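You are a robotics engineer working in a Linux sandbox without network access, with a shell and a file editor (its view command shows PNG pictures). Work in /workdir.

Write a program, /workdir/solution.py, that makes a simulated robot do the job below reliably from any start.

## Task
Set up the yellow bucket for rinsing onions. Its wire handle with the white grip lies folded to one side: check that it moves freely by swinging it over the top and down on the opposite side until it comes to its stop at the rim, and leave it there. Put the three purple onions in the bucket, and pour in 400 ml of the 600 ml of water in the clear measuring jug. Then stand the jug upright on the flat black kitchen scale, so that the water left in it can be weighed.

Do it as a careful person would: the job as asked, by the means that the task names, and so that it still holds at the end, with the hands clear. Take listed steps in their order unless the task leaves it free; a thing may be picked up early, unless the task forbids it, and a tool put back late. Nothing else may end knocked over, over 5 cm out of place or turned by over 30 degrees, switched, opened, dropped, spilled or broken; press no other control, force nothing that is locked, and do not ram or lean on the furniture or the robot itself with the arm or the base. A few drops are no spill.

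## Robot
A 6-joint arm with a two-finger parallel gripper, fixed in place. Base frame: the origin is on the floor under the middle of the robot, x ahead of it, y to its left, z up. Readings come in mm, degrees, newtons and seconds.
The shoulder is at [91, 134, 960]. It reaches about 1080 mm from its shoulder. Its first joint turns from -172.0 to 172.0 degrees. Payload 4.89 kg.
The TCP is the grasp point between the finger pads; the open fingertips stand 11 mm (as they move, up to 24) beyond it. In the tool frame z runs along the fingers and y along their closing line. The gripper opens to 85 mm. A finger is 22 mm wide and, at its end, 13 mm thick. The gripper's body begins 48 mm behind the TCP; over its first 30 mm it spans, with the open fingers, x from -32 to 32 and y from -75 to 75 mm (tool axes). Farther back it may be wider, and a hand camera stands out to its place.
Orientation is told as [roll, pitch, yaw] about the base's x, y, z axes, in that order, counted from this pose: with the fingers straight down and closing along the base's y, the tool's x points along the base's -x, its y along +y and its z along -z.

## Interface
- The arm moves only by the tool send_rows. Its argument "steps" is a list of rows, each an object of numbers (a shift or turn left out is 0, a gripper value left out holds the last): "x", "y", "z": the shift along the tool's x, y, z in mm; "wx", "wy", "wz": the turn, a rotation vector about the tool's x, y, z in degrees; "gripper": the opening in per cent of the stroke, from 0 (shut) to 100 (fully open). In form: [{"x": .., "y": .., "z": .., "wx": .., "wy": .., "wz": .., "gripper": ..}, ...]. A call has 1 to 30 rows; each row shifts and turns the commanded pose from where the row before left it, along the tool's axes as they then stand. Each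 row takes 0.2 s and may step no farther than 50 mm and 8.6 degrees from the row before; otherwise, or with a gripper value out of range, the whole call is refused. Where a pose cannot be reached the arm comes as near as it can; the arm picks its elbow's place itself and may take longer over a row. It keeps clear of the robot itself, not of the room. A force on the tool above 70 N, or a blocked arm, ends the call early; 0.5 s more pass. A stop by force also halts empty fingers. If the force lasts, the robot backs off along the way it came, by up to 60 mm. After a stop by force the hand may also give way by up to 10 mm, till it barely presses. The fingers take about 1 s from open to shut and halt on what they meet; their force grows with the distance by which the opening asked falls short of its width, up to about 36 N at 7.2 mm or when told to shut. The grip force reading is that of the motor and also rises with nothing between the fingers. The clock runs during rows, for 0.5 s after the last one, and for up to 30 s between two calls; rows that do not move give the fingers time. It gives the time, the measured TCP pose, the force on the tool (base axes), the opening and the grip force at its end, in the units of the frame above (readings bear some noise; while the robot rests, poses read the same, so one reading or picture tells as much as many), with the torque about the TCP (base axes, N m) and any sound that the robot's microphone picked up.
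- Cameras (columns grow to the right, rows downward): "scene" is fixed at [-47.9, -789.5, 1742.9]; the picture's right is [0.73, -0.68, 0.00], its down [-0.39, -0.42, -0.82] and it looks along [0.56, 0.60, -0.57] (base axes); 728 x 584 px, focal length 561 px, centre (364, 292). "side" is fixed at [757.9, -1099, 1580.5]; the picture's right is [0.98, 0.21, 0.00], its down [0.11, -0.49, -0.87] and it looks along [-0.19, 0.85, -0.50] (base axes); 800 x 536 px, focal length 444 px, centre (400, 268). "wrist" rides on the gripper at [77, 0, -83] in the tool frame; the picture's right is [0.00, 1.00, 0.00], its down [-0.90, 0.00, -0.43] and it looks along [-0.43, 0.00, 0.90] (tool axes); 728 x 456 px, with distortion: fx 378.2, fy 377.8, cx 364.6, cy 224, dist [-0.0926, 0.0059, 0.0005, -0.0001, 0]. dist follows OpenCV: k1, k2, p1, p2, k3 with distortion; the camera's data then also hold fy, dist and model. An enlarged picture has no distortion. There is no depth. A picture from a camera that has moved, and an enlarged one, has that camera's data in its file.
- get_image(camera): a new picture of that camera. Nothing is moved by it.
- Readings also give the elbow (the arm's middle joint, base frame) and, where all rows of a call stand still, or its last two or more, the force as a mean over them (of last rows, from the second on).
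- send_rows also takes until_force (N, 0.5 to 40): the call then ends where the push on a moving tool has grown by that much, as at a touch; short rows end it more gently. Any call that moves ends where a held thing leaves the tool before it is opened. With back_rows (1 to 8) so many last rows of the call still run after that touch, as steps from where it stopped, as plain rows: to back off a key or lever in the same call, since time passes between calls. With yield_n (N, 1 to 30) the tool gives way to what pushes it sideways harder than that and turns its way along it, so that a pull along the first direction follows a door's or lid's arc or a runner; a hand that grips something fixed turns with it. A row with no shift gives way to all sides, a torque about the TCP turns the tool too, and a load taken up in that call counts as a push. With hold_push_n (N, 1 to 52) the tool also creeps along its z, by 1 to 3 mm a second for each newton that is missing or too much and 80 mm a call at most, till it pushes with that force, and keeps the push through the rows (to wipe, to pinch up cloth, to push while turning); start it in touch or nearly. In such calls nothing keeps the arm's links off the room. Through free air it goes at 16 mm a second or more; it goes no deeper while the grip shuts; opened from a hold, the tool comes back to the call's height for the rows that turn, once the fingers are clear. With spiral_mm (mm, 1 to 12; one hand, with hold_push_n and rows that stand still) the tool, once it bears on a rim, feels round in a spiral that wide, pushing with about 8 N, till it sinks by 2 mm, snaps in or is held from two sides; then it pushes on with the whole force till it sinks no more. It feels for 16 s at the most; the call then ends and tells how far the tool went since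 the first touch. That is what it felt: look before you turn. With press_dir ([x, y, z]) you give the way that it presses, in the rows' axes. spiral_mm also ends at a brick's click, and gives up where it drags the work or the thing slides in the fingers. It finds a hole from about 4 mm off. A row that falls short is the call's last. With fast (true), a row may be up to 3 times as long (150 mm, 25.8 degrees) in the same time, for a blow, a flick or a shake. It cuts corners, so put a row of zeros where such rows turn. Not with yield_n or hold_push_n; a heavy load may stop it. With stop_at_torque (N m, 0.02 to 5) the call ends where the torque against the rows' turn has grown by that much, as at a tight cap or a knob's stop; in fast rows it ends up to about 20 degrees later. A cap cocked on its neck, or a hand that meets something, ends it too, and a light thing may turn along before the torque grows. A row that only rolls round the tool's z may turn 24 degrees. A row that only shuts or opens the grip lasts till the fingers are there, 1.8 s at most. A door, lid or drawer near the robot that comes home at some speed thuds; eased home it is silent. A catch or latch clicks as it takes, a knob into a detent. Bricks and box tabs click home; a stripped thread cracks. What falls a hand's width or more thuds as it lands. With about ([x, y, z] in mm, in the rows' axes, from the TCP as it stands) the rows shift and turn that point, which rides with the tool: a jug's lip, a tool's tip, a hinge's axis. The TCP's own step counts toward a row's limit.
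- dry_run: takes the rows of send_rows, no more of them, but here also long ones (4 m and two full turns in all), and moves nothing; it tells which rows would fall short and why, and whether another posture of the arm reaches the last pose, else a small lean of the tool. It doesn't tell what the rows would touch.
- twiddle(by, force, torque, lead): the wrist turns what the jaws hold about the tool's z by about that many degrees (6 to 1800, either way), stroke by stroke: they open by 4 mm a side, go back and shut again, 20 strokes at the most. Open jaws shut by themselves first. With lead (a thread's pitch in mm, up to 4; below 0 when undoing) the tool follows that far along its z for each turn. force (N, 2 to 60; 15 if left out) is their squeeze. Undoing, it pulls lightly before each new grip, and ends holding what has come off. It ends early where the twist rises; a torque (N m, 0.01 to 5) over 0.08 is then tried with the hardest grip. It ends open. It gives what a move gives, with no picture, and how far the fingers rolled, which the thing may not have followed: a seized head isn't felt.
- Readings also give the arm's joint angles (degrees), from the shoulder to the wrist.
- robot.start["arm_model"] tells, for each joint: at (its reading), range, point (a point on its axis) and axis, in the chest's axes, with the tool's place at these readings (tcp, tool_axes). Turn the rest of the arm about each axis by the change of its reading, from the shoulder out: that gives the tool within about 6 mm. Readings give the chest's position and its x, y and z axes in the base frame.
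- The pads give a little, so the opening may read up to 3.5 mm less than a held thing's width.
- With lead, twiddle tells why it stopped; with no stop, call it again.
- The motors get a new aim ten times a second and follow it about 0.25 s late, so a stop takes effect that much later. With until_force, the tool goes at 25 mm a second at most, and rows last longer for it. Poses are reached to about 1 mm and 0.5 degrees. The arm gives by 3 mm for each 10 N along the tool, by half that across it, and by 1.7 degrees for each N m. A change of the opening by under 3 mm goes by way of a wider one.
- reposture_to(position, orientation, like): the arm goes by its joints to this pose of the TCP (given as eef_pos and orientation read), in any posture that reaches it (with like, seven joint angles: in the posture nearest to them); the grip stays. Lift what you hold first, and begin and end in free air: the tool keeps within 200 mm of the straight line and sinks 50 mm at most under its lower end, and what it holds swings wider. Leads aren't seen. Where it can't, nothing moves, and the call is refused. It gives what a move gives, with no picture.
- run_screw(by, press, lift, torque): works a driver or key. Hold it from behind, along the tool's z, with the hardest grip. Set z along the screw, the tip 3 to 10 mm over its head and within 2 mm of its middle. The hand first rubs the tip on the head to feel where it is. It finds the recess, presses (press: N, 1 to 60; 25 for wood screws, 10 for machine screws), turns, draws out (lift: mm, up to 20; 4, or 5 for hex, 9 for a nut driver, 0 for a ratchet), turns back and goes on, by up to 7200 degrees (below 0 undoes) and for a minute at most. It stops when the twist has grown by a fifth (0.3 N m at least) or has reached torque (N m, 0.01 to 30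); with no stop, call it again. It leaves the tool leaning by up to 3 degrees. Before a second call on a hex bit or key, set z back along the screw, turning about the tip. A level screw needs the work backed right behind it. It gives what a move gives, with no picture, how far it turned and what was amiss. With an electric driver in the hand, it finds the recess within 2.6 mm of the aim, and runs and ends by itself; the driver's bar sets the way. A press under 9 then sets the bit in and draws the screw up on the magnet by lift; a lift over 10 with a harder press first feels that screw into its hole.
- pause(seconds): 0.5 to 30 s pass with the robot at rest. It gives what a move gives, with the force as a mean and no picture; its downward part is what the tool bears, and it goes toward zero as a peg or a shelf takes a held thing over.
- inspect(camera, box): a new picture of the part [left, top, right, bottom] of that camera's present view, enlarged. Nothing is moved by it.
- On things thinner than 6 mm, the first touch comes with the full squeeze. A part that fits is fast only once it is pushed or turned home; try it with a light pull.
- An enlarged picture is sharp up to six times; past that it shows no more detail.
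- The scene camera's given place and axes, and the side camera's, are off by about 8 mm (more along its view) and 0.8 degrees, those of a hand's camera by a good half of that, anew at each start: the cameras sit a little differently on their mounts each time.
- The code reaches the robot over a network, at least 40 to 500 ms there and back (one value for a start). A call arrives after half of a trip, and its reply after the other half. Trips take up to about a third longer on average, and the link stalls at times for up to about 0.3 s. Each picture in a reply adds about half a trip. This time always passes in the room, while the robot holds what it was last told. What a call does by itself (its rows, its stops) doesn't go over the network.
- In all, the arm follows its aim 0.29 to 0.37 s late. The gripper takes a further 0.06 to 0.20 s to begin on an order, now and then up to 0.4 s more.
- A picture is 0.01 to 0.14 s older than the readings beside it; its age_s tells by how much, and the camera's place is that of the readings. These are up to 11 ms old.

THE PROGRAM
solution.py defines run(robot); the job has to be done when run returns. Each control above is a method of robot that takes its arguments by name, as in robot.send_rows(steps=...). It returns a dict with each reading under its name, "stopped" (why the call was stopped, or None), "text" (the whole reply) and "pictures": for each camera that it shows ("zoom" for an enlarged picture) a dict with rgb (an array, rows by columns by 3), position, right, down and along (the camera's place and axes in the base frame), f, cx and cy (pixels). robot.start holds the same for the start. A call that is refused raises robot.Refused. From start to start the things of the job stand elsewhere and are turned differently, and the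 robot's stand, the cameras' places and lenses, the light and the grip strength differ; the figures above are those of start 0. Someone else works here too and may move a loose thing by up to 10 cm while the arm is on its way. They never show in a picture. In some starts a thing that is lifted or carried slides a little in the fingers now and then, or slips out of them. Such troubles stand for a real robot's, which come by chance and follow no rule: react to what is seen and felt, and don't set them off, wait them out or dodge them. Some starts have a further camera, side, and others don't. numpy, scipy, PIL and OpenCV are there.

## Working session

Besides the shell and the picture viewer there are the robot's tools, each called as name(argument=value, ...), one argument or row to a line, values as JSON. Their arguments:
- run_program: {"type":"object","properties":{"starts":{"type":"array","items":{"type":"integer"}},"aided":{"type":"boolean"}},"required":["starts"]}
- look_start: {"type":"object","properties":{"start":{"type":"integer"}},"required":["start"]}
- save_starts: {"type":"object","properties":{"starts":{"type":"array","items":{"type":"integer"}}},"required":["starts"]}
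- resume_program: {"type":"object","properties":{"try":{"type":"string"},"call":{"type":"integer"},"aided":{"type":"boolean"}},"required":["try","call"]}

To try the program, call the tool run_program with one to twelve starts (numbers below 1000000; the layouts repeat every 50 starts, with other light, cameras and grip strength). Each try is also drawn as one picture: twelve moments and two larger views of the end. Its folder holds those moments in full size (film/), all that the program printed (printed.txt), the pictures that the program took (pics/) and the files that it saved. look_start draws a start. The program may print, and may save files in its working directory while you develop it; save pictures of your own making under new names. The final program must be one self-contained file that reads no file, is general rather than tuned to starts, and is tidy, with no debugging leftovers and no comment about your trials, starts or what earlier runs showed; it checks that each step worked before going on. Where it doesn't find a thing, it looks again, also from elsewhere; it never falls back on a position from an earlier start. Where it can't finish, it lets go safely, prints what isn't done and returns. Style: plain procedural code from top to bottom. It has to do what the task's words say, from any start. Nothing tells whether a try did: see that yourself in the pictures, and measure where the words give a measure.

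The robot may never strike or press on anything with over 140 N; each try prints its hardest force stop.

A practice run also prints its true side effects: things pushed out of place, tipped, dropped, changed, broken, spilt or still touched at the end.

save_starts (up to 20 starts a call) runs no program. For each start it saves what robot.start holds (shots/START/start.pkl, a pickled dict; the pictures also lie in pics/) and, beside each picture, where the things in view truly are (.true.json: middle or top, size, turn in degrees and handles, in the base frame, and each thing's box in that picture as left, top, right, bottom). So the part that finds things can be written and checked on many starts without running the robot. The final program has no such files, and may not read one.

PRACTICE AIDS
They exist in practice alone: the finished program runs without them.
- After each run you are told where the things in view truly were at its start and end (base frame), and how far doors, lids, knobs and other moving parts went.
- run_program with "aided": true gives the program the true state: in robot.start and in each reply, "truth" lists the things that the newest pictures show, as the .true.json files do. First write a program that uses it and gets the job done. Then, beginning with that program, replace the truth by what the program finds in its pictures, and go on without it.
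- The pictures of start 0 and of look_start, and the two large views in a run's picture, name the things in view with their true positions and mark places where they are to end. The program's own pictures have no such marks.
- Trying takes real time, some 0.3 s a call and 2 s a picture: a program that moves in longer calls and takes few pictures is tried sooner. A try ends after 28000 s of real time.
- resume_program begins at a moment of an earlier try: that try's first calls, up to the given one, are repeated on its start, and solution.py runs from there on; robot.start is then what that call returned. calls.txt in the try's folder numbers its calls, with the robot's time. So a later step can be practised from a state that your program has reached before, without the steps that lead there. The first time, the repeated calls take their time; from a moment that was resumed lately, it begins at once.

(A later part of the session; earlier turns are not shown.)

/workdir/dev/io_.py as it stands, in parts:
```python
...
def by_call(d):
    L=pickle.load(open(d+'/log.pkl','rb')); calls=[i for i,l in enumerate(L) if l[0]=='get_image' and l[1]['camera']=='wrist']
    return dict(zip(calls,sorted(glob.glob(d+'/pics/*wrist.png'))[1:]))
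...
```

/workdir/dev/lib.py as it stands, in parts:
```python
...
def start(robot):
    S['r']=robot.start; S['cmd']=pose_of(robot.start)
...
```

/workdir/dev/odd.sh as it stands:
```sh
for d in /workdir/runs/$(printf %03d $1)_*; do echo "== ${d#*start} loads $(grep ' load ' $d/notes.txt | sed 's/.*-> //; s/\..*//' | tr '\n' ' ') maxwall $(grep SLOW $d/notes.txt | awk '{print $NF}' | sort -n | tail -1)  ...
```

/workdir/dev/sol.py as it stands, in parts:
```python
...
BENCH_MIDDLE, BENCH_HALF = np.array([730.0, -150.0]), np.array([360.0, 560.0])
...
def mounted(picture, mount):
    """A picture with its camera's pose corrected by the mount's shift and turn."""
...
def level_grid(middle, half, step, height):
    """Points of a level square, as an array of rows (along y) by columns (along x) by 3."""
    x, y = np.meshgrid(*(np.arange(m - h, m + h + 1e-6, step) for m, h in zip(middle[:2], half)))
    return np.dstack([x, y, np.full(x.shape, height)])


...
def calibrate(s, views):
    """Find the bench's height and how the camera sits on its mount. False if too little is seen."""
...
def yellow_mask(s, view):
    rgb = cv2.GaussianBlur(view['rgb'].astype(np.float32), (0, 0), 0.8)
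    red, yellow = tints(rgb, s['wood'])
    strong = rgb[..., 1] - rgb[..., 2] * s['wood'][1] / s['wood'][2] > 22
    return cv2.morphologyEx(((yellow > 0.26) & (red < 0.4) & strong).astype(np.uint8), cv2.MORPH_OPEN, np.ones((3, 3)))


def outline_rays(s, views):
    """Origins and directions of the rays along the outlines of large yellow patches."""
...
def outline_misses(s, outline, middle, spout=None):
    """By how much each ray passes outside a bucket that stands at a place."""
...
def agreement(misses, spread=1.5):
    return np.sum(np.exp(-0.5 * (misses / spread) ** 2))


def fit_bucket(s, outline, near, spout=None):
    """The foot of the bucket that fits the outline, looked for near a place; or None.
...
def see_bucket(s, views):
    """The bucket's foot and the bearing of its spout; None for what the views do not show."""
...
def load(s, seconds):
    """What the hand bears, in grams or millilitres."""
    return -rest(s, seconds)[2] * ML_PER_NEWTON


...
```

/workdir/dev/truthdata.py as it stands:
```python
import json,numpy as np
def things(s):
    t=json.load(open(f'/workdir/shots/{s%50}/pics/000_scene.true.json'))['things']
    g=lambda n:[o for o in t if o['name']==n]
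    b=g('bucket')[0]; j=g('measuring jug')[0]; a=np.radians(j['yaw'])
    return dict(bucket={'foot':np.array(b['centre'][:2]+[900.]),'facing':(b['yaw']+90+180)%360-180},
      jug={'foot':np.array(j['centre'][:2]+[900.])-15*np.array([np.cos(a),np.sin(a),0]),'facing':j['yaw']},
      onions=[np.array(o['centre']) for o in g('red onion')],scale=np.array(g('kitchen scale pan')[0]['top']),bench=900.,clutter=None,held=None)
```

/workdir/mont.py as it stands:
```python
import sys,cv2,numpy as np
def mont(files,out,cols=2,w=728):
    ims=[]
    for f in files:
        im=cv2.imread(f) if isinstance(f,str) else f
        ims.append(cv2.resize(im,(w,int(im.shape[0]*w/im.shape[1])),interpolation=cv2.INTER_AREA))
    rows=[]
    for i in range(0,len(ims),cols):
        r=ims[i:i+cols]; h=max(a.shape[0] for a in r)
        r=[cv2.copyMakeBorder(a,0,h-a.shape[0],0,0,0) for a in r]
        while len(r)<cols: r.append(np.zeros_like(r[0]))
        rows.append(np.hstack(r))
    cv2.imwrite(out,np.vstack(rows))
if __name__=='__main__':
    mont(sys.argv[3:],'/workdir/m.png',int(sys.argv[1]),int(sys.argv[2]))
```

run_program(
  starts=[358,371,323,324,325,328,329,330,332,333,337,348],
)

```text
start 358: the program ran to its end; ended at 496 s after 167 calls; force stops 0; side effects: none; picture: runs/040_start358/film.png
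truly, at the start (base frame, mm): bucket handle middle [736.0, 68.0, 1138.0], turned to -93.0 degrees (shut 93.0, open -93.0); red onion middle [491.0, -155.0, 932.0], turned 53.0 degrees; bucket middle [603.0, 66.0, 1032.0], turned -89.0 degrees; red onion middle [591.0, -168.0, 931.0], turned -78.0 degrees; red onion middle [788.0, -341.0, 926.0], turned -79.0 degrees; measuring jug middle [585.0, -319.0, 972.0], turned -79.0 degrees; kitchen scale pan top [612.0, -600.0, 918.0], turned -90.0 degrees
truly, at the end (base frame, mm): bucket handle middle [466.0, 67.0, 1138.0], turned to 93.0 degrees (shut 93.0, open -93.0); red onion middle [613.0, 70.0, 936.0], turned 77.0 degrees; bucket middle [599.0, 68.0, 1032.0], turned -90.0 degrees; red onion middle [543.0, 11.0, 927.0], turned -51.0 degrees; red onion middle [627.0, 12.0, 930.0], turned -101.0 degrees; measuring jug middle [603.0, -585.0, 990.0], turned 135.0 degrees; kitchen scale pan top [612.0, -600.0, 918.0], turned -90.0 degrees; kitchen scale middle [594.0, -600.0, 909.0], turned -90.0 degrees; large sizing ring middle [810.0, -664.0, 949.0], turned 0.0 degrees; small sizing ring middle [655.0, -759.0, 936.0], turned 0.0 degrees; kitchen scale tare button middle [508.0, -655.0, 919.0], slid to -0.0 (shut 0.0, open 2.0); marker pen middle [824.0, -500.0, 909.0], turned -82.0 degrees; lid middle [974.0, -570.0, 996.0], turned -90.0 degrees; onion middle [816.0, -824.0, 941.0], turned 0.0 degrees; onion middle [882.0, -780.0, 944.0], turned 0.0 degrees; sample box middle [974.0, -570.0, 949.0], turned -90.0 degrees
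truly, parts that move: bucket handle turns from 93 (shut) to -93 (open) degrees: -93 at the start, -93 to 93 on the way, 93 at the end; spray bottle trigger turns from 0 (shut) to 20 (open) degrees: -0 at the start, -0 to -0 on the way, -0 at the end; left packing bench drawer slides from 0 (shut) to 415 (open) mm: 0 at the start, 0 to 0 on the way, 0 at the end; kitchen scale tare button slides from 0 (shut) to 2 (open) mm: -0 at the start, -0 to -0 on the way, -0 at the end; right packing bench drawer slides from 0 (shut) to 415 (open) mm: 0 at the start, 0 to 0 on the way, 0 at the end
The job is done; 393 ml were poured.

start 371: the program ran to its end; ended at 497 s after 169 calls; force stops 0; side effects: none; picture: runs/040_start371/film.png
truly, at the start (base frame, mm): bucket handle middle [467.0, 105.0, 1138.0], turned to -93.0 degrees (shut 93.0, open -93.0); red onion middle [482.0, -250.0, 932.0], turned -86.0 degrees; bucket middle [581.0, 172.0, 1032.0], turned 121.0 degrees; red onion middle [703.0, -98.0, 931.0], turned 140.0 degrees; red onion middle [939.0, -100.0, 926.0], turned 117.0 degrees; measuring jug middle [651.0, -294.0, 972.0], turned 80.0 degrees; kitchen scale pan top [612.0, -600.0, 918.0], turned -90.0 degrees
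truly, at the end (base frame, mm): bucket handle middle [699.0, 236.0, 1138.0], turned to 93.0 degrees (shut 93.0, open -93.0); red onion middle [548.0, 164.0, 935.0], turned -17.0 degrees; bucket middle [584.0, 170.0, 1032.0], turned 120.0 degrees; red onion middle [642.0, 178.0, 934.0], turned 116.0 degrees; red onion middle [561.0, 103.0, 932.0], turned 143.0 degrees; measuring jug middle [603.0, -583.0, 990.0], turned 132.0 degrees; kitchen scale pan top [612.0, -600.0, 918.0], turned -90.0 degrees; kitchen scale middle [594.0, -600.0, 909.0], turned -90.0 degrees; large sizing ring middle [810.0, -664.0, 949.0], turned 0.0 degrees; small sizing ring middle [655.0, -759.0, 936.0], turned 0.0 degrees; kitchen scale tare button middle [508.0, -655.0, 919.0], slid to -0.0 (shut 0.0, open 2.0); marker pen middle [824.0, -500.0, 909.0], turned -82.0 degrees; lid middle [974.0, -570.0, 996.0], turned -90.0 degrees; onion middle [816.0, -824.0, 941.0], turned 0.0 degrees; onion middle [882.0, -780.0, 944.0], turned 0.0 degrees; sample box middle [974.0, -570.0, 949.0], turned -90.0 degrees
truly, parts that move: bucket handle turns from 93 (shut) to -93 (open) degrees: -93 at the start, -93 to 93 on the way, 93 at the end; spray bottle trigger turns from 0 (shut) to 20 (open) degrees: -0 at the start, -0 to -0 on the way, -0 at the end; left packing bench drawer slides from 0 (shut) to 415 (open) mm: 0 at the start, 0 to 0 on the way, 0 at the end; kitchen scale tare button slides from 0 (shut) to 2 (open) mm: -0 at the start, -0 to -0 on the way, -0 at the end; right packing bench drawer slides from 0 (shut) to 415 (open) mm: 0 at the start, 0 to 0 on the way, 0 at the end
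The job is done; 398 ml were poured.

start 323: the program ran to its end; ended at 444 s after 166 calls; force stops 0; side effects: none; picture: runs/040_start323/film.png
truly, at the start (base frame, mm): bucket handle middle [682.0, 390.0, 1138.0], turned to -93.0 degrees (shut 93.0, open -93.0); red onion middle [608.0, -123.0, 932.0], turned 155.0 degrees; bucket middle [627.0, 269.0, 1032.0], turned -24.0 degrees; red onion middle [644.0, -4.0, 931.0], turned 153.0 degrees; red onion middle [842.0, -123.0, 926.0], turned 4.0 degrees; measuring jug middle [633.0, -272.0, 972.0], turned -157.0 degrees; kitchen scale pan top [662.0, -500.0, 918.0], turned -90.0 degrees
truly, at the end (base frame, mm): bucket handle middle [575.0, 146.0, 1138.0], turned to 93.0 degrees (shut 93.0, open -93.0); red onion middle [639.0, 263.0, 936.0], turned -160.0 degrees; bucket middle [630.0, 266.0, 1032.0], turned -24.0 degrees; red onion middle [648.0, 329.0, 934.0], turned 164.0 degrees; red onion middle [707.0, 261.0, 929.0], turned 112.0 degrees; measuring jug middle [649.0, -490.0, 990.0], turned 140.0 degrees; kitchen scale pan top [662.0, -500.0, 918.0], turned -90.0 degrees; kitchen scale middle [644.0, -500.0, 909.0], turned -90.0 degrees; large sizing ring middle [860.0, -564.0, 949.0], turned 0.0 degrees; small sizing ring middle [705.0, -659.0, 936.0], turned 0.0 degrees; kitchen scale tare button middle [558.0, -555.0, 919.0], slid to -0.0 (shut 0.0, open 2.0); marker pen middle [874.0, -400.0, 909.0], turned -82.0 degrees; lid middle [1024.0, -470.0, 996.0], turned -90.0 degrees; onion middle [866.0, -724.0, 941.0], turned 0.0 degrees; onion middle [932.0, -680.0, 944.0], turned 0.0 degrees; sample box middle [1024.0, -470.0, 949.0], turned -90.0 degrees
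truly, parts that move: bucket handle turns from 93 (shut) to -93 (open) degrees: -93 at the start, -93 to 93 on the way, 93 at the end; kitchen scale tare button slides from 0 (shut) to 2 (open) mm: -0 at the start, -0 to -0 on the way, -0 at the end; spray bottle trigger turns from 0 (shut) to 20 (open) degrees: -0 at the start, -0 to -0 on the way, -0 at the end; left packing bench drawer slides from 0 (shut) to 415 (open) mm: 0 at the start, 0 to 0 on the way, 0 at the end; right packing bench drawer slides from 0 (shut) to 415 (open) mm: 0 at the start, 0 to 0 on the way, 0 at the end
The job is done; 394 ml were poured.

start 324: the program ran to its end; ended at 483 s after 166 calls; force stops 0; side effects: none; picture: runs/040_start324/film.png
truly, at the start (base frame, mm): bucket handle middle [611.0, 381.0, 1138.0], turned to -93.0 degrees (shut 93.0, open -93.0); red onion middle [637.0, -4.0, 932.0], turned -22.0 degrees; bucket middle [642.0, 252.0, 1032.0], turned 13.0 degrees; red onion middle [655.0, -138.0, 931.0], turned 2.0 degrees; red onion middle [829.0, -114.0, 926.0], turned -110.0 degrees; measuring jug middle [734.0, -286.0, 972.0], turned -28.0 degrees; kitchen scale pan top [662.0, -500.0, 918.0], turned -90.0 degrees
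truly, at the end (base frame, mm): bucket handle middle [677.0, 121.0, 1138.0], turned to 93.0 degrees (shut 93.0, open -93.0); red onion middle [600.0, 259.0, 936.0], turned 28.0 degrees; bucket middle [645.0, 250.0, 1032.0], turned 14.0 degrees; red onion middle [666.0, 235.0, 934.0], turned 39.0 degrees; red onion middle [663.0, 320.0, 929.0], turned 28.0 degrees; measuring jug middle [645.0, -485.0, 990.0], turned 141.0 degrees; kitchen scale pan top [662.0, -500.0, 918.0], turned -90.0 degrees; kitchen scale middle [644.0, -500.0, 909.0], turned -90.0 degrees; large sizing ring middle [860.0, -564.0, 949.0], turned 0.0 degrees; small sizing ring middle [705.0, -659.0, 936.0], turned 0.0 degrees; kitchen scale tare button middle [558.0, -555.0, 919.0], slid to -0.0 (shut 0.0, open 2.0); marker pen middle [874.0, -400.0, 909.0], turned -82.0 degrees; lid middle [1024.0, -470.0, 996.0], turned -90.0 degrees; onion middle [866.0, -724.0, 941.0], turned 0.0 degrees; onion middle [932.0, -680.0, 944.0], turned 0.0 degrees; sample box middle [1024.0, -470.0, 949.0], turned -90.0 degrees
truly, parts that move: bucket handle turns from 93 (shut) to -93 (open) degrees: -93 at the start, -93 to 93 on the way, 93 at the end; kitchen scale tare button slides from 0 (shut) to 2 (open) mm: -0 at the start, -0 to -0 on the way, -0 at the end; spray bottle trigger turns from 0 (shut) to 20 (open) degrees: -0 at the start, -0 to -0 on the way, -0 at the end; left packing bench drawer slides from 0 (shut) to 415 (open) mm: 0 at the start, 0 to 0 on the way, 0 at the end; right packing bench drawer slides from 0 (shut) to 415 (open) mm: 0 at the start, 0 to 0 on the way, 0 at the end
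The job is done; 392 ml were poured.

start 325: the program ran to its end; ended at 495 s after 167 calls; force stops 0; side effects: none; picture: runs/040_start325/film.png
truly, at the start (base frame, mm): bucket handle middle [614.0, 53.0, 1138.0], turned to -93.0 degrees (shut 93.0, open -93.0); red onion middle [562.0, -32.0, 932.0], turned -118.0 degrees; bucket middle [602.0, 185.0, 1032.0], turned -175.0 degrees; red onion middle [709.0, -126.0, 931.0], turned -172.0 degrees; red onion middle [839.0, -107.0, 926.0], turned 136.0 degrees; measuring jug middle [533.0, -252.0, 972.0], turned 13.0 degrees; kitchen scale pan top [612.0, -500.0, 918.0], turned -90.0 degrees
truly, at the end (base frame, mm): bucket handle middle [593.0, 320.0, 1138.0], turned to 93.0 degrees (shut 93.0, open -93.0); red onion middle [560.0, 164.0, 936.0], turned -102.0 degrees; bucket middle [604.0, 188.0, 1032.0], turned -175.0 degrees; red onion middle [671.0, 157.0, 926.0], turned -35.0 degrees; red onion middle [616.0, 189.0, 931.0], turned 59.0 degrees; measuring jug middle [598.0, -488.0, 990.0], turned 136.0 degrees; kitchen scale pan top [612.0, -500.0, 918.0], turned -90.0 degrees; large sizing ring middle [810.0, -564.0, 949.0], turned 0.0 degrees; kitchen scale middle [594.0, -500.0, 909.0], turned -90.0 degrees; small sizing ring middle [655.0, -659.0, 936.0], turned 0.0 degrees; kitchen scale tare button middle [508.0, -555.0, 919.0], slid to -0.0 (shut 0.0, open 2.0); marker pen middle [824.0, -400.0, 909.0], turned -82.0 degrees; lid middle [974.0, -470.0, 996.0], turned -90.0 degrees; onion middle [816.0, -724.0, 941.0], turned 0.0 degrees; onion middle [882.0, -680.0, 944.0], turned 0.0 degrees; sample box middle [974.0, -470.0, 949.0], turned -90.0 degrees
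truly, parts that move: bucket handle turns from 93 (shut) to -93 (open) degrees: -93 at the start, -93 to 93 on the way, 93 at the end; kitchen scale tare button slides from 0 (shut) to 2 (open) mm: -0 at the start, -0 to -0 on the way, -0 at the end; spray bottle trigger turns from 0 (shut) to 20 (open) degrees: -0 at the start, -0 to -0 on the way, -0 at the end
The job is done; 394 ml were poured.

start 328: the program ran to its end; ended at 569 s after 199 calls; force stops 0; side effects: none; picture: runs/040_start328/film.png
truly, at the start (base frame, mm): bucket handle middle [619.0, 312.0, 1138.0], turned to -93.0 degrees (shut 93.0, open -93.0); red onion middle [512.0, -42.0, 932.0], turned -38.0 degrees; bucket middle [597.0, 181.0, 1032.0], turned -9.0 degrees; red onion middle [901.0, 17.0, 931.0], turned -8.0 degrees; red onion middle [781.0, -267.0, 926.0], turned 179.0 degrees; measuring jug middle [615.0, -204.0, 972.0], turned 176.0 degrees; kitchen scale pan top [612.0, -500.0, 918.0], turned -90.0 degrees
truly, at the end (base frame, mm): bucket handle middle [579.0, 45.0, 1138.0], turned to 93.0 degrees (shut 93.0, open -93.0); red onion middle [553.0, 184.0, 936.0], turned -7.0 degrees; bucket middle [599.0, 176.0, 1032.0], turned -9.0 degrees; red onion middle [577.0, 113.0, 934.0], turned 32.0 degrees; red onion middle [595.0, 232.0, 931.0], turned -157.0 degrees; measuring jug middle [601.0, -485.0, 990.0], turned 142.0 degrees; kitchen scale pan top [612.0, -500.0, 918.0], turned -90.0 degrees; large sizing ring middle [810.0, -564.0, 949.0], turned 0.0 degrees; kitchen scale middle [594.0, -500.0, 909.0], turned -90.0 degrees; small sizing ring middle [655.0, -659.0, 936.0], turned 0.0 degrees; kitchen scale tare button middle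 [508.0, -555.0, 919.0], slid to -0.0 (shut 0.0, open 2.0); marker pen middle [824.0, -400.0, 909.0], turned -82.0 degrees; lid middle [974.0, -470.0, 996.0], turned -90.0 degrees; onion middle [816.0, -724.0, 941.0], turned 0.0 degrees; onion middle [882.0, -680.0, 944.0], turned 0.0 degrees; sample box middle [974.0, -470.0, 949.0], turned -90.0 degrees
truly, parts that move: bucket handle turns from 93 (shut) to -93 (open) degrees: -93 at the start, -93 to 93 on the way, 93 at the end; kitchen scale tare button slides from 0 (shut) to 2 (open) mm: -0 at the start, -0 to -0 on the way, -0 at the end; spray bottle trigger turns from 0 (shut) to 20 (open) degrees: -0 at the start, -0 to -0 on the way, -0 at the end
The job is done; 397 ml were poured.

start 329: the program ran to its end; ended at 504 s after 168 calls; force stops 0; side effects: none; picture: runs/040_start329/film.png
truly, at the start (base frame, mm): bucket handle middle [498.0, 29.0, 1138.0], turned to -93.0 degrees (shut 93.0, open -93.0); red onion middle [429.0, -243.0, 932.0], turned 126.0 degrees; bucket middle [531.0, 158.0, 1032.0], turned 166.0 degrees; red onion middle [497.0, -137.0, 931.0], turned -103.0 degrees; red onion middle [725.0, -321.0, 926.0], turned -89.0 degrees; measuring jug middle [577.0, -287.0, 972.0], turned 85.0 degrees; kitchen scale pan top [562.0, -550.0, 918.0], turned -90.0 degrees
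truly, at the end (base frame, mm): bucket handle middle [569.0, 288.0, 1138.0], turned to 93.0 degrees (shut 93.0, open -93.0); red onion middle [508.0, 124.0, 936.0], turned 132.0 degrees; bucket middle [535.0, 159.0, 1032.0], turned 165.0 degrees; red onion middle [565.0, 203.0, 929.0], turned 44.0 degrees; red onion middle [500.0, 183.0, 931.0], turned -31.0 degrees; measuring jug middle [555.0, -528.0, 990.0], turned 124.0 degrees; kitchen scale pan top [562.0, -550.0, 918.0], turned -90.0 degrees; large sizing ring middle [760.0, -614.0, 949.0], turned 0.0 degrees; kitchen scale middle [544.0, -550.0, 909.0], turned -90.0 degrees; small sizing ring middle [605.0, -709.0, 936.0], turned 0.0 degrees; kitchen scale tare button middle [458.0, -605.0, 919.0], slid to -0.0 (shut 0.0, open 2.0); marker pen middle [774.0, -450.0, 909.0], turned -82.0 degrees; lid middle [924.0, -520.0, 996.0], turned -90.0 degrees; onion middle [766.0, -774.0, 941.0], turned 0.0 degrees; onion middle [832.0, -730.0, 944.0], turned 0.0 degrees; sample box middle [924.0, -520.0, 949.0], turned -90.0 degrees
truly, parts that move: bucket handle turns from 93 (shut) to -93 (open) degrees: -93 at the start, -93 to 93 on the way, 93 at the end; spray bottle trigger turns from 0 (shut) to 20 (open) degrees: -0 at the start, -0 to -0 on the way, -0 at the end; kitchen scale tare button slides from 0 (shut) to 2 (open) mm: -0 at the start, -0 to -0 on the way, -0 at the end; left packing bench drawer slides from 0 (shut) to 415 (open) mm: 0 at the start, 0 to 0 on the way, 0 at the end; right packing bench drawer slides from 0 (shut) to 415 (open) mm: 0 at the start, 0 to 0 on the way, 0 at the end
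The job is done; 410 ml were poured.

start 330: the program ran to its end; ended at 477 s after 175 calls; force stops 0; side effects: none; picture: runs/040_start330/film.png
truly, at the start (base frame, mm): bucket handle middle [464.0, 265.0, 1138.0], turned to -93.0 degrees (shut 93.0, open -93.0); red onion middle [490.0, -29.0, 932.0], turned -139.0 degrees; bucket middle [596.0, 278.0, 1032.0], turned 96.0 degrees; red onion middle [638.0, 54.0, 931.0], turned -97.0 degrees; red onion middle [761.0, -325.0, 926.0], turned 74.0 degrees; measuring jug middle [519.0, -357.0, 972.0], turned -17.0 degrees; kitchen scale pan top [612.0, -550.0, 918.0], turned -90.0 degrees
truly, at the end (base frame, mm): bucket handle middle [731.0, 296.0, 1138.0], turned to 93.0 degrees (shut 93.0, open -93.0); red onion middle [610.0, 286.0, 936.0], turned -139.0 degrees; bucket middle [599.0, 280.0, 1032.0], turned 97.0 degrees; red onion middle [616.0, 349.0, 935.0], turned -62.0 degrees; red onion middle [531.0, 317.0, 931.0], turned 26.0 degrees; measuring jug middle [602.0, -537.0, 990.0], turned 137.0 degrees; kitchen scale pan top [612.0, -550.0, 918.0], turned -90.0 degrees; kitchen scale middle [594.0, -550.0, 909.0], turned -90.0 degrees; large sizing ring middle [810.0, -614.0, 949.0], turned 0.0 degrees; small sizing ring middle [655.0, -709.0, 936.0], turned 0.0 degrees; kitchen scale tare button middle [508.0, -605.0, 919.0], slid to -0.0 (shut 0.0, open 2.0); marker pen middle [824.0, -450.0, 909.0], turned -82.0 degrees; lid middle [974.0, -520.0, 996.0], turned -90.0 degrees; onion middle [816.0, -774.0, 941.0], turned 0.0 degrees; onion middle [882.0, -730.0, 944.0], turned 0.0 degrees; sample box middle [974.0, -520.0, 949.0], turned -90.0 degrees
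truly, parts that move: bucket handle turns from 93 (shut) to -93 (open) degrees: -93 at the start, -93 to 93 on the way, 93 at the end; kitchen scale tare button slides from 0 (shut) to 2 (open) mm: -0 at the start, -0 to -0 on the way, -0 at the end; spray bottle trigger turns from 0 (shut) to 20 (open) degrees: -0 at the start, -0 to -0 on the way, -0 at the end; left packing bench drawer slides from 0 (shut) to 415 (open) mm: 0 at the start, 0 to 0 on the way, 0 at the end
The job is done; 401 ml were poured.

start 332: the program ran to its end; ended at 89 s after 33 calls; force stops 0; side effects: none; picture: runs/040_start332/film.png
truly, at the start (base frame, mm): bucket handle middle [658.0, 263.0, 1138.0], turned to -93.0 degrees (shut 93.0, open -93.0); red onion middle [542.0, -27.0, 932.0], turned -162.0 degrees; bucket middle [536.0, 315.0, 1032.0], turned -113.0 degrees; red onion middle [666.0, -64.0, 931.0], turned -135.0 degrees; red onion middle [728.0, -159.0, 926.0], turned 142.0 degrees; measuring jug middle [546.0, -239.0, 972.0], turned 8.0 degrees; kitchen scale pan top [562.0, -500.0, 918.0], turned -90.0 degrees
truly, at the end (base frame, mm): bucket handle middle [658.0, 263.0, 1138.0], turned to -93.0 degrees (shut 93.0, open -93.0); red onion middle [542.0, -27.0, 932.0], turned -162.0 degrees; bucket middle [536.0, 315.0, 1032.0], turned -113.0 degrees; red onion middle [666.0, -64.0, 931.0], turned -135.0 degrees; red onion middle [728.0, -159.0, 926.0], turned 142.0 degrees; measuring jug middle [546.0, -239.0, 972.0], turned 8.0 degrees; kitchen scale pan top [562.0, -500.0, 918.0], turned -90.0 degrees
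truly, parts that move: bucket handle turns from 93 (shut) to -93 (open) degrees: -93 at the start, -93 to -93 on the way, -93 at the end; kitchen scale tare button slides from 0 (shut) to 2 (open) mm: -0 at the start, -0 to -0 on the way, -0 at the end; spray bottle trigger turns from 0 (shut) to 20 (open) degrees: -0 at the start, -0 to -0 on the way, -0 at the end
Not done: swing the handle over, put the onions in the bucket, pour the water, stand the jug on the scale. Why: the bucket could not be found.

start 333: the program ran to its end; ended at 445 s after 166 calls; force stops 0; side effects: none; picture: runs/040_start333/film.png
truly, at the start (base frame, mm): bucket handle middle [639.0, 319.0, 1138.0], turned to -93.0 degrees (shut 93.0, open -93.0); red onion middle [493.0, -116.0, 932.0], turned -59.0 degrees; bucket middle [591.0, 195.0, 1032.0], turned -21.0 degrees; red onion middle [713.0, -130.0, 931.0], turned -69.0 degrees; red onion middle [917.0, -115.0, 926.0], turned 63.0 degrees; measuring jug middle [625.0, -365.0, 972.0], turned -7.0 degrees; kitchen scale pan top [612.0, -550.0, 918.0], turned -90.0 degrees
truly, at the end (base frame, mm): bucket handle middle [548.0, 66.0, 1138.0], turned to 93.0 degrees (shut 93.0, open -93.0); red onion middle [558.0, 214.0, 936.0], turned -68.0 degrees; bucket middle [594.0, 191.0, 1032.0], turned -20.0 degrees; red onion middle [658.0, 228.0, 928.0], turned -26.0 degrees; red onion middle [616.0, 177.0, 930.0], turned 95.0 degrees; measuring jug middle [603.0, -537.0, 990.0], turned 136.0 degrees; kitchen scale pan top [612.0, -550.0, 918.0], turned -90.0 degrees; kitchen scale middle [594.0, -550.0, 909.0], turned -90.0 degrees; large sizing ring middle [810.0, -614.0, 949.0], turned 0.0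 degrees; small sizing ring middle [655.0, -709.0, 936.0], turned 0.0 degrees; kitchen scale tare button middle [508.0, -605.0, 919.0], slid to -0.0 (shut 0.0, open 2.0); marker pen middle [824.0, -450.0, 909.0], turned -82.0 degrees; lid middle [974.0, -520.0, 996.0], turned -90.0 degrees; onion middle [816.0, -774.0, 941.0], turned 0.0 degrees; onion middle [882.0, -730.0, 944.0], turned 0.0 degrees; sample box middle [974.0, -520.0, 949.0], turned -90.0 degrees
truly, parts that move: bucket handle turns from 93 (shut) to -93 (open) degrees: -93 at the start, -93 to 93 on the way, 93 at the end; kitchen scale tare button slides from 0 (shut) to 2 (open) mm: -0 at the start, -0 to -0 on the way, -0 at the end; spray bottle trigger turns from 0 (shut) to 20 (open) degrees: -0 at the start, -0 to -0 on the way, -0 at the end; left packing bench drawer slides from 0 (shut) to 415 (open) mm: 0 at the start, 0 to 0 on the way, 0 at the end; right packing bench drawer slides from 0 (shut) to 415 (open) mm: 0 at the start, 0 to 0 on the way, 0 at the end
The job is done; 398 ml were poured.

start 337: the program ran to its end; ended at 451 s after 163 calls; force stops 0; side effects: none; picture: runs/040_start337/film.png
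truly, at the start (base frame, mm): bucket handle middle [699.0, 236.0, 1138.0], turned to -93.0 degrees (shut 93.0, open -93.0); red onion middle [518.0, -120.0, 932.0], turned 20.0 degrees; bucket middle [578.0, 181.0, 1032.0], turned -65.0 degrees; red onion middle [638.0, -144.0, 931.0], turned -163.0 degrees; red onion middle [798.0, -286.0, 926.0], turned -128.0 degrees; measuring jug middle [680.0, -301.0, 972.0], turned -92.0 degrees; kitchen scale pan top [612.0, -550.0, 918.0], turned -90.0 degrees
truly, at the end (base frame, mm): bucket handle middle [457.0, 119.0, 1138.0], turned to 93.0 degrees (shut 93.0, open -93.0); red onion middle [584.0, 190.0, 936.0], turned 65.0 degrees; bucket middle [576.0, 176.0, 1032.0], turned -65.0 degrees; red onion middle [638.0, 156.0, 936.0], turned -168.0 degrees; red onion middle [520.0, 165.0, 930.0], turned -99.0 degrees; measuring jug middle [600.0, -536.0, 990.0], turned 139.0 degrees; kitchen scale pan top [612.0, -550.0, 918.0], turned -90.0 degrees; kitchen scale middle [594.0, -550.0, 909.0], turned -90.0 degrees; large sizing ring middle [810.0, -614.0, 949.0], turned 0.0 degrees; small sizing ring middle [655.0, -709.0, 936.0], turned 0.0 degrees; kitchen scale tare button middle [508.0, -605.0, 919.0], slid to -0.0 (shut 0.0, open 2.0); marker pen middle [824.0, -450.0, 909.0], turned -82.0 degrees; lid middle [974.0, -520.0, 996.0], turned -90.0 degrees; onion middle [816.0, -774.0, 941.0], turned 0.0 degrees; onion middle [882.0, -730.0, 944.0], turned 0.0 degrees; sample box middle [974.0, -520.0, 949.0], turned -90.0 degrees
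truly, parts that move: bucket handle turns from 93 (shut) to -93 (open) degrees: -93 at the start, -93 to 93 on the way, 93 at the end; spray bottle trigger turns from 0 (shut) to 20 (open) degrees: -0 at the start, -0 to -0 on the way, -0 at the end; kitchen scale tare button slides from 0 (shut) to 2 (open) mm: -0 at the start, -0 to -0 on the way, -0 at the end; left packing bench drawer slides from 0 (shut) to 415 (open) mm: 0 at the start, 0 to 0 on the way, 0 at the end; right packing bench drawer slides from 0 (shut) to 415 (open) mm: 0 at the start, 0 to 0 on the way, 0 at the end
The job is done; 400 ml were poured.

start 348: the program ran to its end; ended at 457 s after 168 calls; force stops 0; side effects: none; picture: runs/040_start348/film.png
truly, at the start (base frame, mm): bucket handle middle [467.0, 114.0, 1138.0], turned to -93.0 degrees (shut 93.0, open -93.0); red onion middle [573.0, -122.0, 932.0], turned 43.0 degrees; bucket middle [600.0, 117.0, 1032.0], turned 91.0 degrees; red onion middle [788.0, -118.0, 931.0], turned -54.0 degrees; red onion middle [970.0, -3.0, 926.0], turned -9.0 degrees; measuring jug middle [655.0, -295.0, 972.0], turned 39.0 degrees; kitchen scale pan top [662.0, -550.0, 918.0], turned -90.0 degrees
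truly, at the end (base frame, mm): bucket handle middle [730.0, 127.0, 1138.0], turned to 93.0 degrees (shut 93.0, open -93.0); red onion middle [567.0, 160.0, 937.0], turned 103.0 degrees; bucket middle [597.0, 127.0, 1032.0], turned 90.0 degrees; red onion middle [667.0, 129.0, 934.0], turned -145.0 degrees; red onion middle [603.0, 116.0, 931.0], turned -160.0 degrees; measuring jug middle [650.0, -537.0, 990.0], turned 136.0 degrees; kitchen scale pan top [662.0, -550.0, 918.0], turned -90.0 degrees; kitchen scale middle [644.0, -550.0, 909.0], turned -90.0 degrees; large sizing ring middle [860.0, -614.0, 949.0], turned 0.0 degrees; small sizing ring middle [705.0, -709.0, 936.0], turned 0.0 degrees; kitchen scale tare button middle [558.0, -605.0, 919.0], slid to -0.0 (shut 0.0, open 2.0); marker pen middle [874.0, -450.0, 909.0], turned -82.0 degrees; lid middle [1024.0, -520.0, 996.0], turned -90.0 degrees; onion middle [866.0, -774.0, 941.0], turned 0.0 degrees; onion middle [932.0, -730.0, 944.0], turned 0.0 degrees; sample box middle [1024.0, -520.0, 949.0], turned -90.0 degrees
truly, parts that move: bucket handle turns from 93 (shut) to -93 (open) degrees: -93 at the start, -93 to 93 on the way, 93 at the end; kitchen scale tare button slides from 0 (shut) to 2 (open) mm: -0 at the start, -0 to -0 on the way, -0 at the end; spray bottle trigger turns from 0 (shut) to 20 (open) degrees: -0 at the start, -0 to -0 on the way, -0 at the end; left packing bench drawer slides from 0 (shut) to 415 (open) mm: 0 at the start, 0 to 0 on the way, 0 at the end; right packing bench drawer slides from 0 (shut) to 415 (open) mm: 0 at the start, 0 to 0 on the way, 0 at the end
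The job is done; 391 ml were poured.
```

```bash
cd /workdir && cut -c1-150 runs/040_start332/notes.txt | grep -v see_onions; sh dev/odd.sh 40; python3 -c "
import mont,glob
mont.mont(sorted(glob.glob('runs/040_start332/pics/*wrist.png')),'m.png',4,480)"
```

```text
  15 t=   0.0 calibrate -> True  (4.9s)
  15 t=   0.0 fit_bucket -> None  (0.0s)
  15 t=   0.0 see_bucket -> [None,None]  (0.3s)
  15 t=   0.0 see_scale -> [[563.0, -496.0, 918.2],[-1.0, -0.0, -0.0]]  (0.8s)
  15 t=   0.0 see_jug -> [532.0, -240.5, 899.2]  (2.8s)
  31 t=   0.0 calibrate -> True  (11.3s)
  31 t=   0.0 fit_bucket -> None  (0.0s)
  31 t=   0.0 see_bucket -> [None,None]  (0.4s)
  31 t=   0.0 see_scale -> [[563.0, -500.0, 917.7],[-1.0, -0.0, -0.0]]  (0.9s)
  31 t=   0.0 see_jug -> [532.0, -240.5, 898.7]  (5.1s)
== 323 loads 730 761 556 397 367  maxwall 78s last [602.7, -450.1, 1036.0] gap 49.0

== 324 loads 755 762 562 396 370  maxwall 74s last [598.2, -445.7, 1034.5] gap 48.8

== 325 loads 781 759 547 396 375 364  maxwall 75s last [552.9, -446.5, 1035.0] gap 48.8

== 328 loads 763 739 758 494 395 371 361  maxwall 97s last [555.6, -442.9, 1057.7] gap 48.0

== 329 loads 765 762 544 392 380 352  maxwall 75s last [511.8, -486.1, 1047.8] gap 47.3

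== 330 loads 766 761 562 398 371 360  maxwall 71s last [558.9, -493.1, 1033.8] gap 49.2

== 332 loads  maxwall  last 
15 fit_bucket -> None;15 see_bucket -> [None,None];31 fit_bucket -> None;31 see_bucket -> [None,None];
== 333 loads 763 761 556 406 363  maxwall 72s last [558.9, -492.3, 1033.9] gap 48.8

== 337 loads 758 764 515 386 364  maxwall 75s last [558.1, -490.4, 1044.7] gap 48.1

== 348 loads 758 760 554 402 369  maxwall 71s last [604.9, -494.8, 1033.6] gap 49.2
90 bucket_in_place -> False;
== 358 loads 752 756 557 392 370 362  maxwall 73s last [561.0, -539.4, 1035.0] gap 48.7

== 371 loads 771 759 548 394 373 361  maxwall 72s last [560.6, -537.9, 1035.0] gap 49.1
```

View /workdir/m.png

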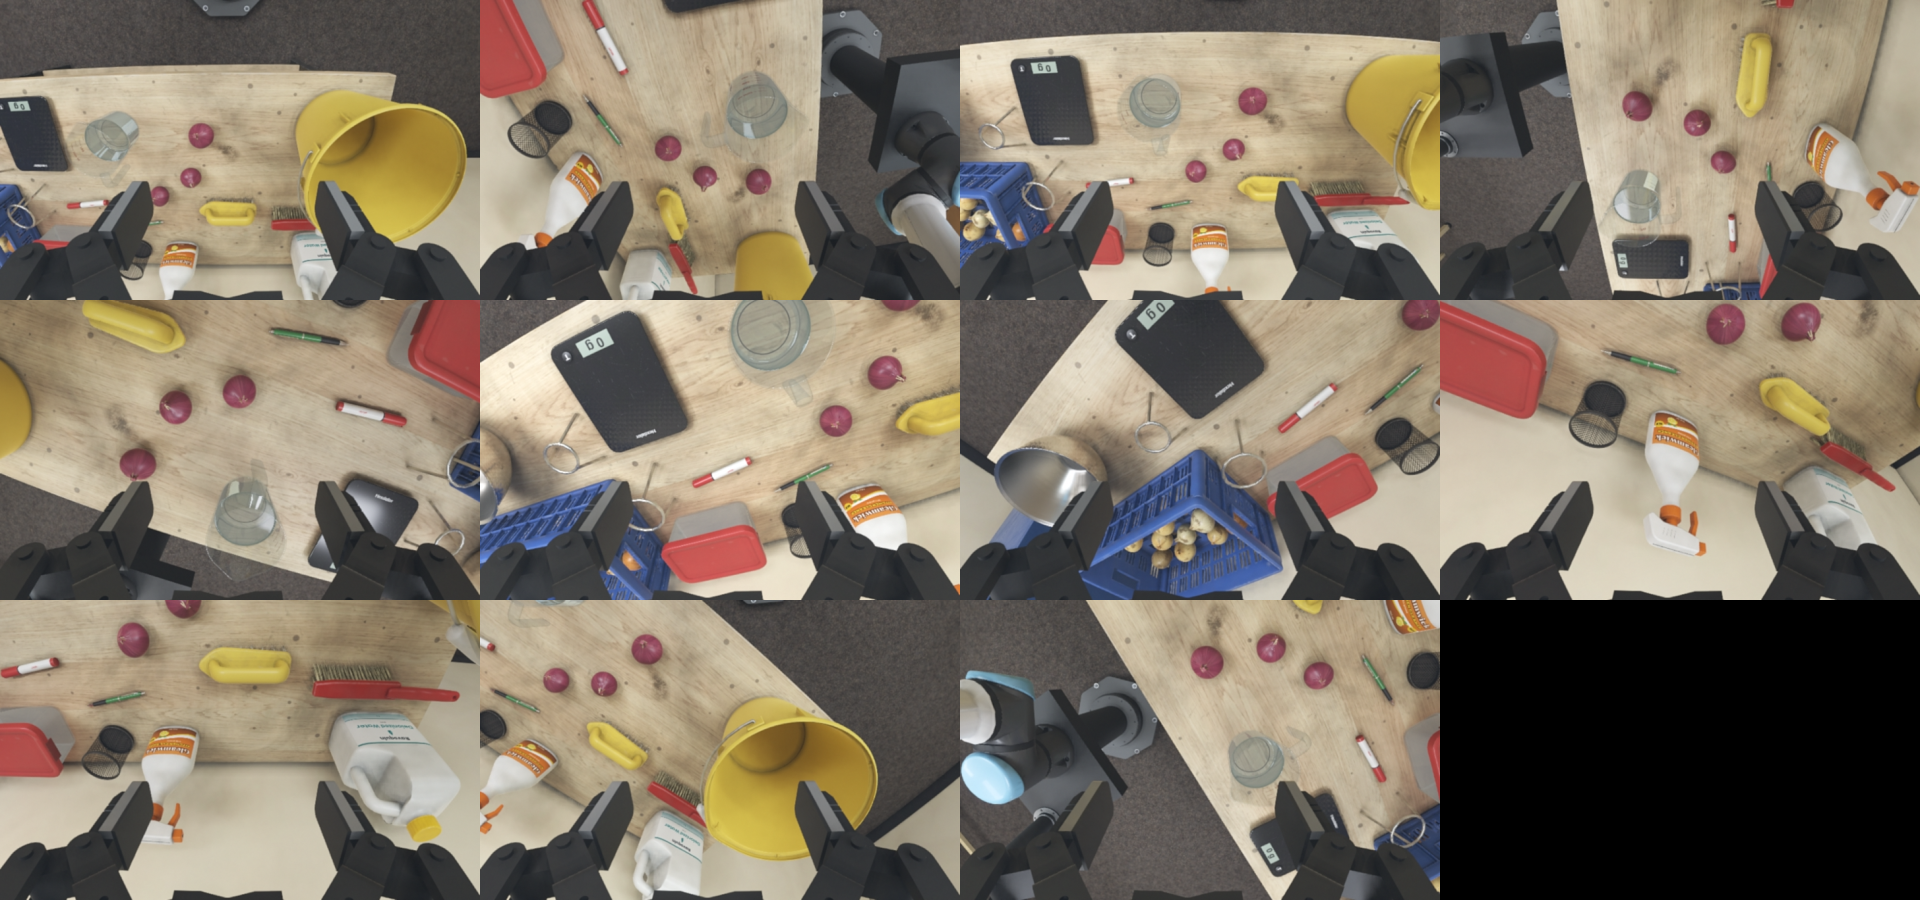

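```bash
cd /workdir && cat > dev/dbg_b2.py <<'EOF'
import sys,glob; sys.path.insert(0,'/workdir/dev')
import numpy as np,sol,io_,cv2
from sol import *
d=io_.rd('40_332'); B=io_.by_call(d); s={'mount':np.zeros(6)}
views=[mounted(io_.load(B[k]),s['mount']) for k in sorted(B)]
calibrate(s,views[:5]); views=[mounted(v['raw'],s['mount']) for v in views]
T=np.array([536.,315,900])
for i,v in enumerate(views):
    cs=cv2.findContours(yellow_mask(s,v),cv2.RETR_EXTERNAL,cv2.CHAIN_APPROX_NONE)[0]
    o=outline_rays(s,[v]); m=outline_misses(s,o,T) if len(o[0]) else np.array([])
    print(i,[int(cv2.contourArea(c)) for c in cs if cv2.contourArea(c)>2000],len(m),round(agreement(m)),np.sum(m>-4),np.sum(m>18),see_bucket(s,[v]))
for n in (5,10):
    o=outline_rays(s,views[:n]); sparse=tuple(p[::len(p)//80] for p in o); places=level_grid(BENCH_MIDDLE,BENCH_HALF,18.,0).reshape(-1,3)
    ms=[outline_misses(s,sparse,p) for p in places]; print(n,places[np.argmax([agreement(m,9)-.5*np.sum(m>18) for m in ms])],fit_bucket(s,o,T))
EOF
python3 dev/dbg_b2.py; python3 - <<'EOF'
import sys; sys.path.insert(0,'/workdir/dev')
import truthdata,numpy as np
B=np.array([truthdata.things(i)['bucket']['foot'][:2] for i in range(50)]); print(B.min(0),B.max(0)); print([(i,B[i].round().tolist()) for i in np.argsort(-B[:,1])[:12]])
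import pickle
print({tuple(np.round(pickle.load(open(f'/workdir/shots/{i}/start.pkl','rb'))['eef_pos'],-1)) for i in range(50)})
EOF
```

```text
0 [9678, 2422] 98 59 80 0 (array([536.84844711, 314.84985895, 899.20760344]), None)
1 [2032, 22272] 187 84 121 0 (array([536.65557307, 314.11903844, 899.20760344]), np.float64(333.46280700759223))
2 [5079] 97 0 97 97 (None, None)
3 [5058, 7534] 153 48 153 99 (None, None)
4 [4483] 0 0 0 0 (None, None)
5 [] 0 0 0 0 (None, None)
6 [5331] 90 0 90 90 (None, None)
7 [6387] 105 0 105 105 (None, None)
8 [3623, 42593] 326 170 224 0 (array([535.95674057, 314.73185605, 899.20760344]), np.float64(335.3612864613802))
9 [] 0 0 0 0 (None, None)
5 [532. 316.   0.] None
10 [532. 316.   0.] None
[512.  66.] [711. 328.]
[(np.int64(45), [619.0, 328.0]), (np.int64(18), [634.0, 319.0]), (np.int64(32), [536.0, 315.0]), (np.int64(1), [614.0, 297.0]), (np.int64(36), [580.0, 280.0]), (np.int64(43), [537.0, 278.0]), (np.int64(30), [596.0, 278.0]), (np.int64(46), [669.0, 274.0]), (np.int64(15), [581.0, 271.0]), (np.int64(23), [627.0, 269.0]), (np.int64(47), [624.0, 268.0]), (np.int64(12), [582.0, 268.0])]
{(np.float64(370.0), np.float64(110.0), np.float64(1430.0)), (np.float64(360.0), np.float64(-150.0), np.float64(1400.0)), (np.float64(310.0), np.float64(240.0), np.float64(1430.0)), (np.float64(380.0), np.float64(70.0), np.float64(1400.0)), (np.float64(380.0), np.float64(50.0), np.float64(1430.0)), (np.float64(350.0), np.float64(-160.0), np.float64(1400.0)), (np.float64(280.0), np.float64(-270.0), np.float64(1450.0)), (np.float64(390.0), np.float64(-30.0), np.float64(1400.0)), (np.float64(270.0), np.float64(-280.0), np.float64(1400.0)), (np.float64(390.0), np.float64(40.0), np.float64(1400.0)), (np.float64(350.0), np.float64(170.0), np.float64(1400.0)),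 (np.float64(360.0), np.float64(140.0), np.float64(1400.0)), (np.float64(370.0), np.float64(120.0), np.float64(1400.0)), (np.float64(370.0), np.float64(-120.0), np.float64(1400.0)), (np.float64(290.0), np.float64(-260.0), np.float64(1400.0)), (np.float64(290.0), np.float64(260.0), np.float64(1430.0)), (np.float64(310.0), np.float64(-230.0), np.float64(1400.0)), (np.float64(380.0), np.float64(60.0), np.float64(1440.0)), (np.float64(280.0), np.float64(-270.0), np.float64(1400.0)), (np.float64(300.0), np.float64(240.0), np.float64(1400.0)), (np.float64(380.0), np.float64(60.0), np.float64(1400.0)), (np.float64(380.0), np.float64(-90.0), np.float64(1400.0)), (np.float64(350.0), np.float64(-170.0), np.float64(1440.0)), (np.float64(370.0), np.float64(130.0), np.float64(1440.0)), (np.float64(330.0), np.float64(-200.0), np.float64(1400.0)), (np.float64(390.0), np.float64(-40.0), np.float64(1400.0)), (np.float64(390.0), np.float64(50.0), np.float64(1400.0)), (np.float64(380.0), np.float64(-80.0), np.float64(1450.0)), (np.float64(360.0), np.float64(150.0), np.float64(1400.0)), (np.float64(340.0), np.float64(180.0), np.float64(1400.0)), (np.float64(370.0), np.float64(110.0), np.float64(1400.0)), (np.float64(370.0), np.float64(-110.0), np.float64(1400.0)), (np.float64(330.0), np.float64(200.0), np.float64(1440.0)), (np.float64(380.0), np.float64(90.0), np.float64(1400.0)), (np.float64(310.0), np.float64(240.0), np.float64(1400.0)), (np.float64(390.0), np.float64(30.0), np.float64(1400.0)), (np.float64(320.0), np.float64(220.0), np.float64(1400.0)), (np.float64(380.0), np.float64(50.0), np.float64(1400.0)), (np.float64(350.0), np.float64(160.0), np.float64(1400.0))}
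```

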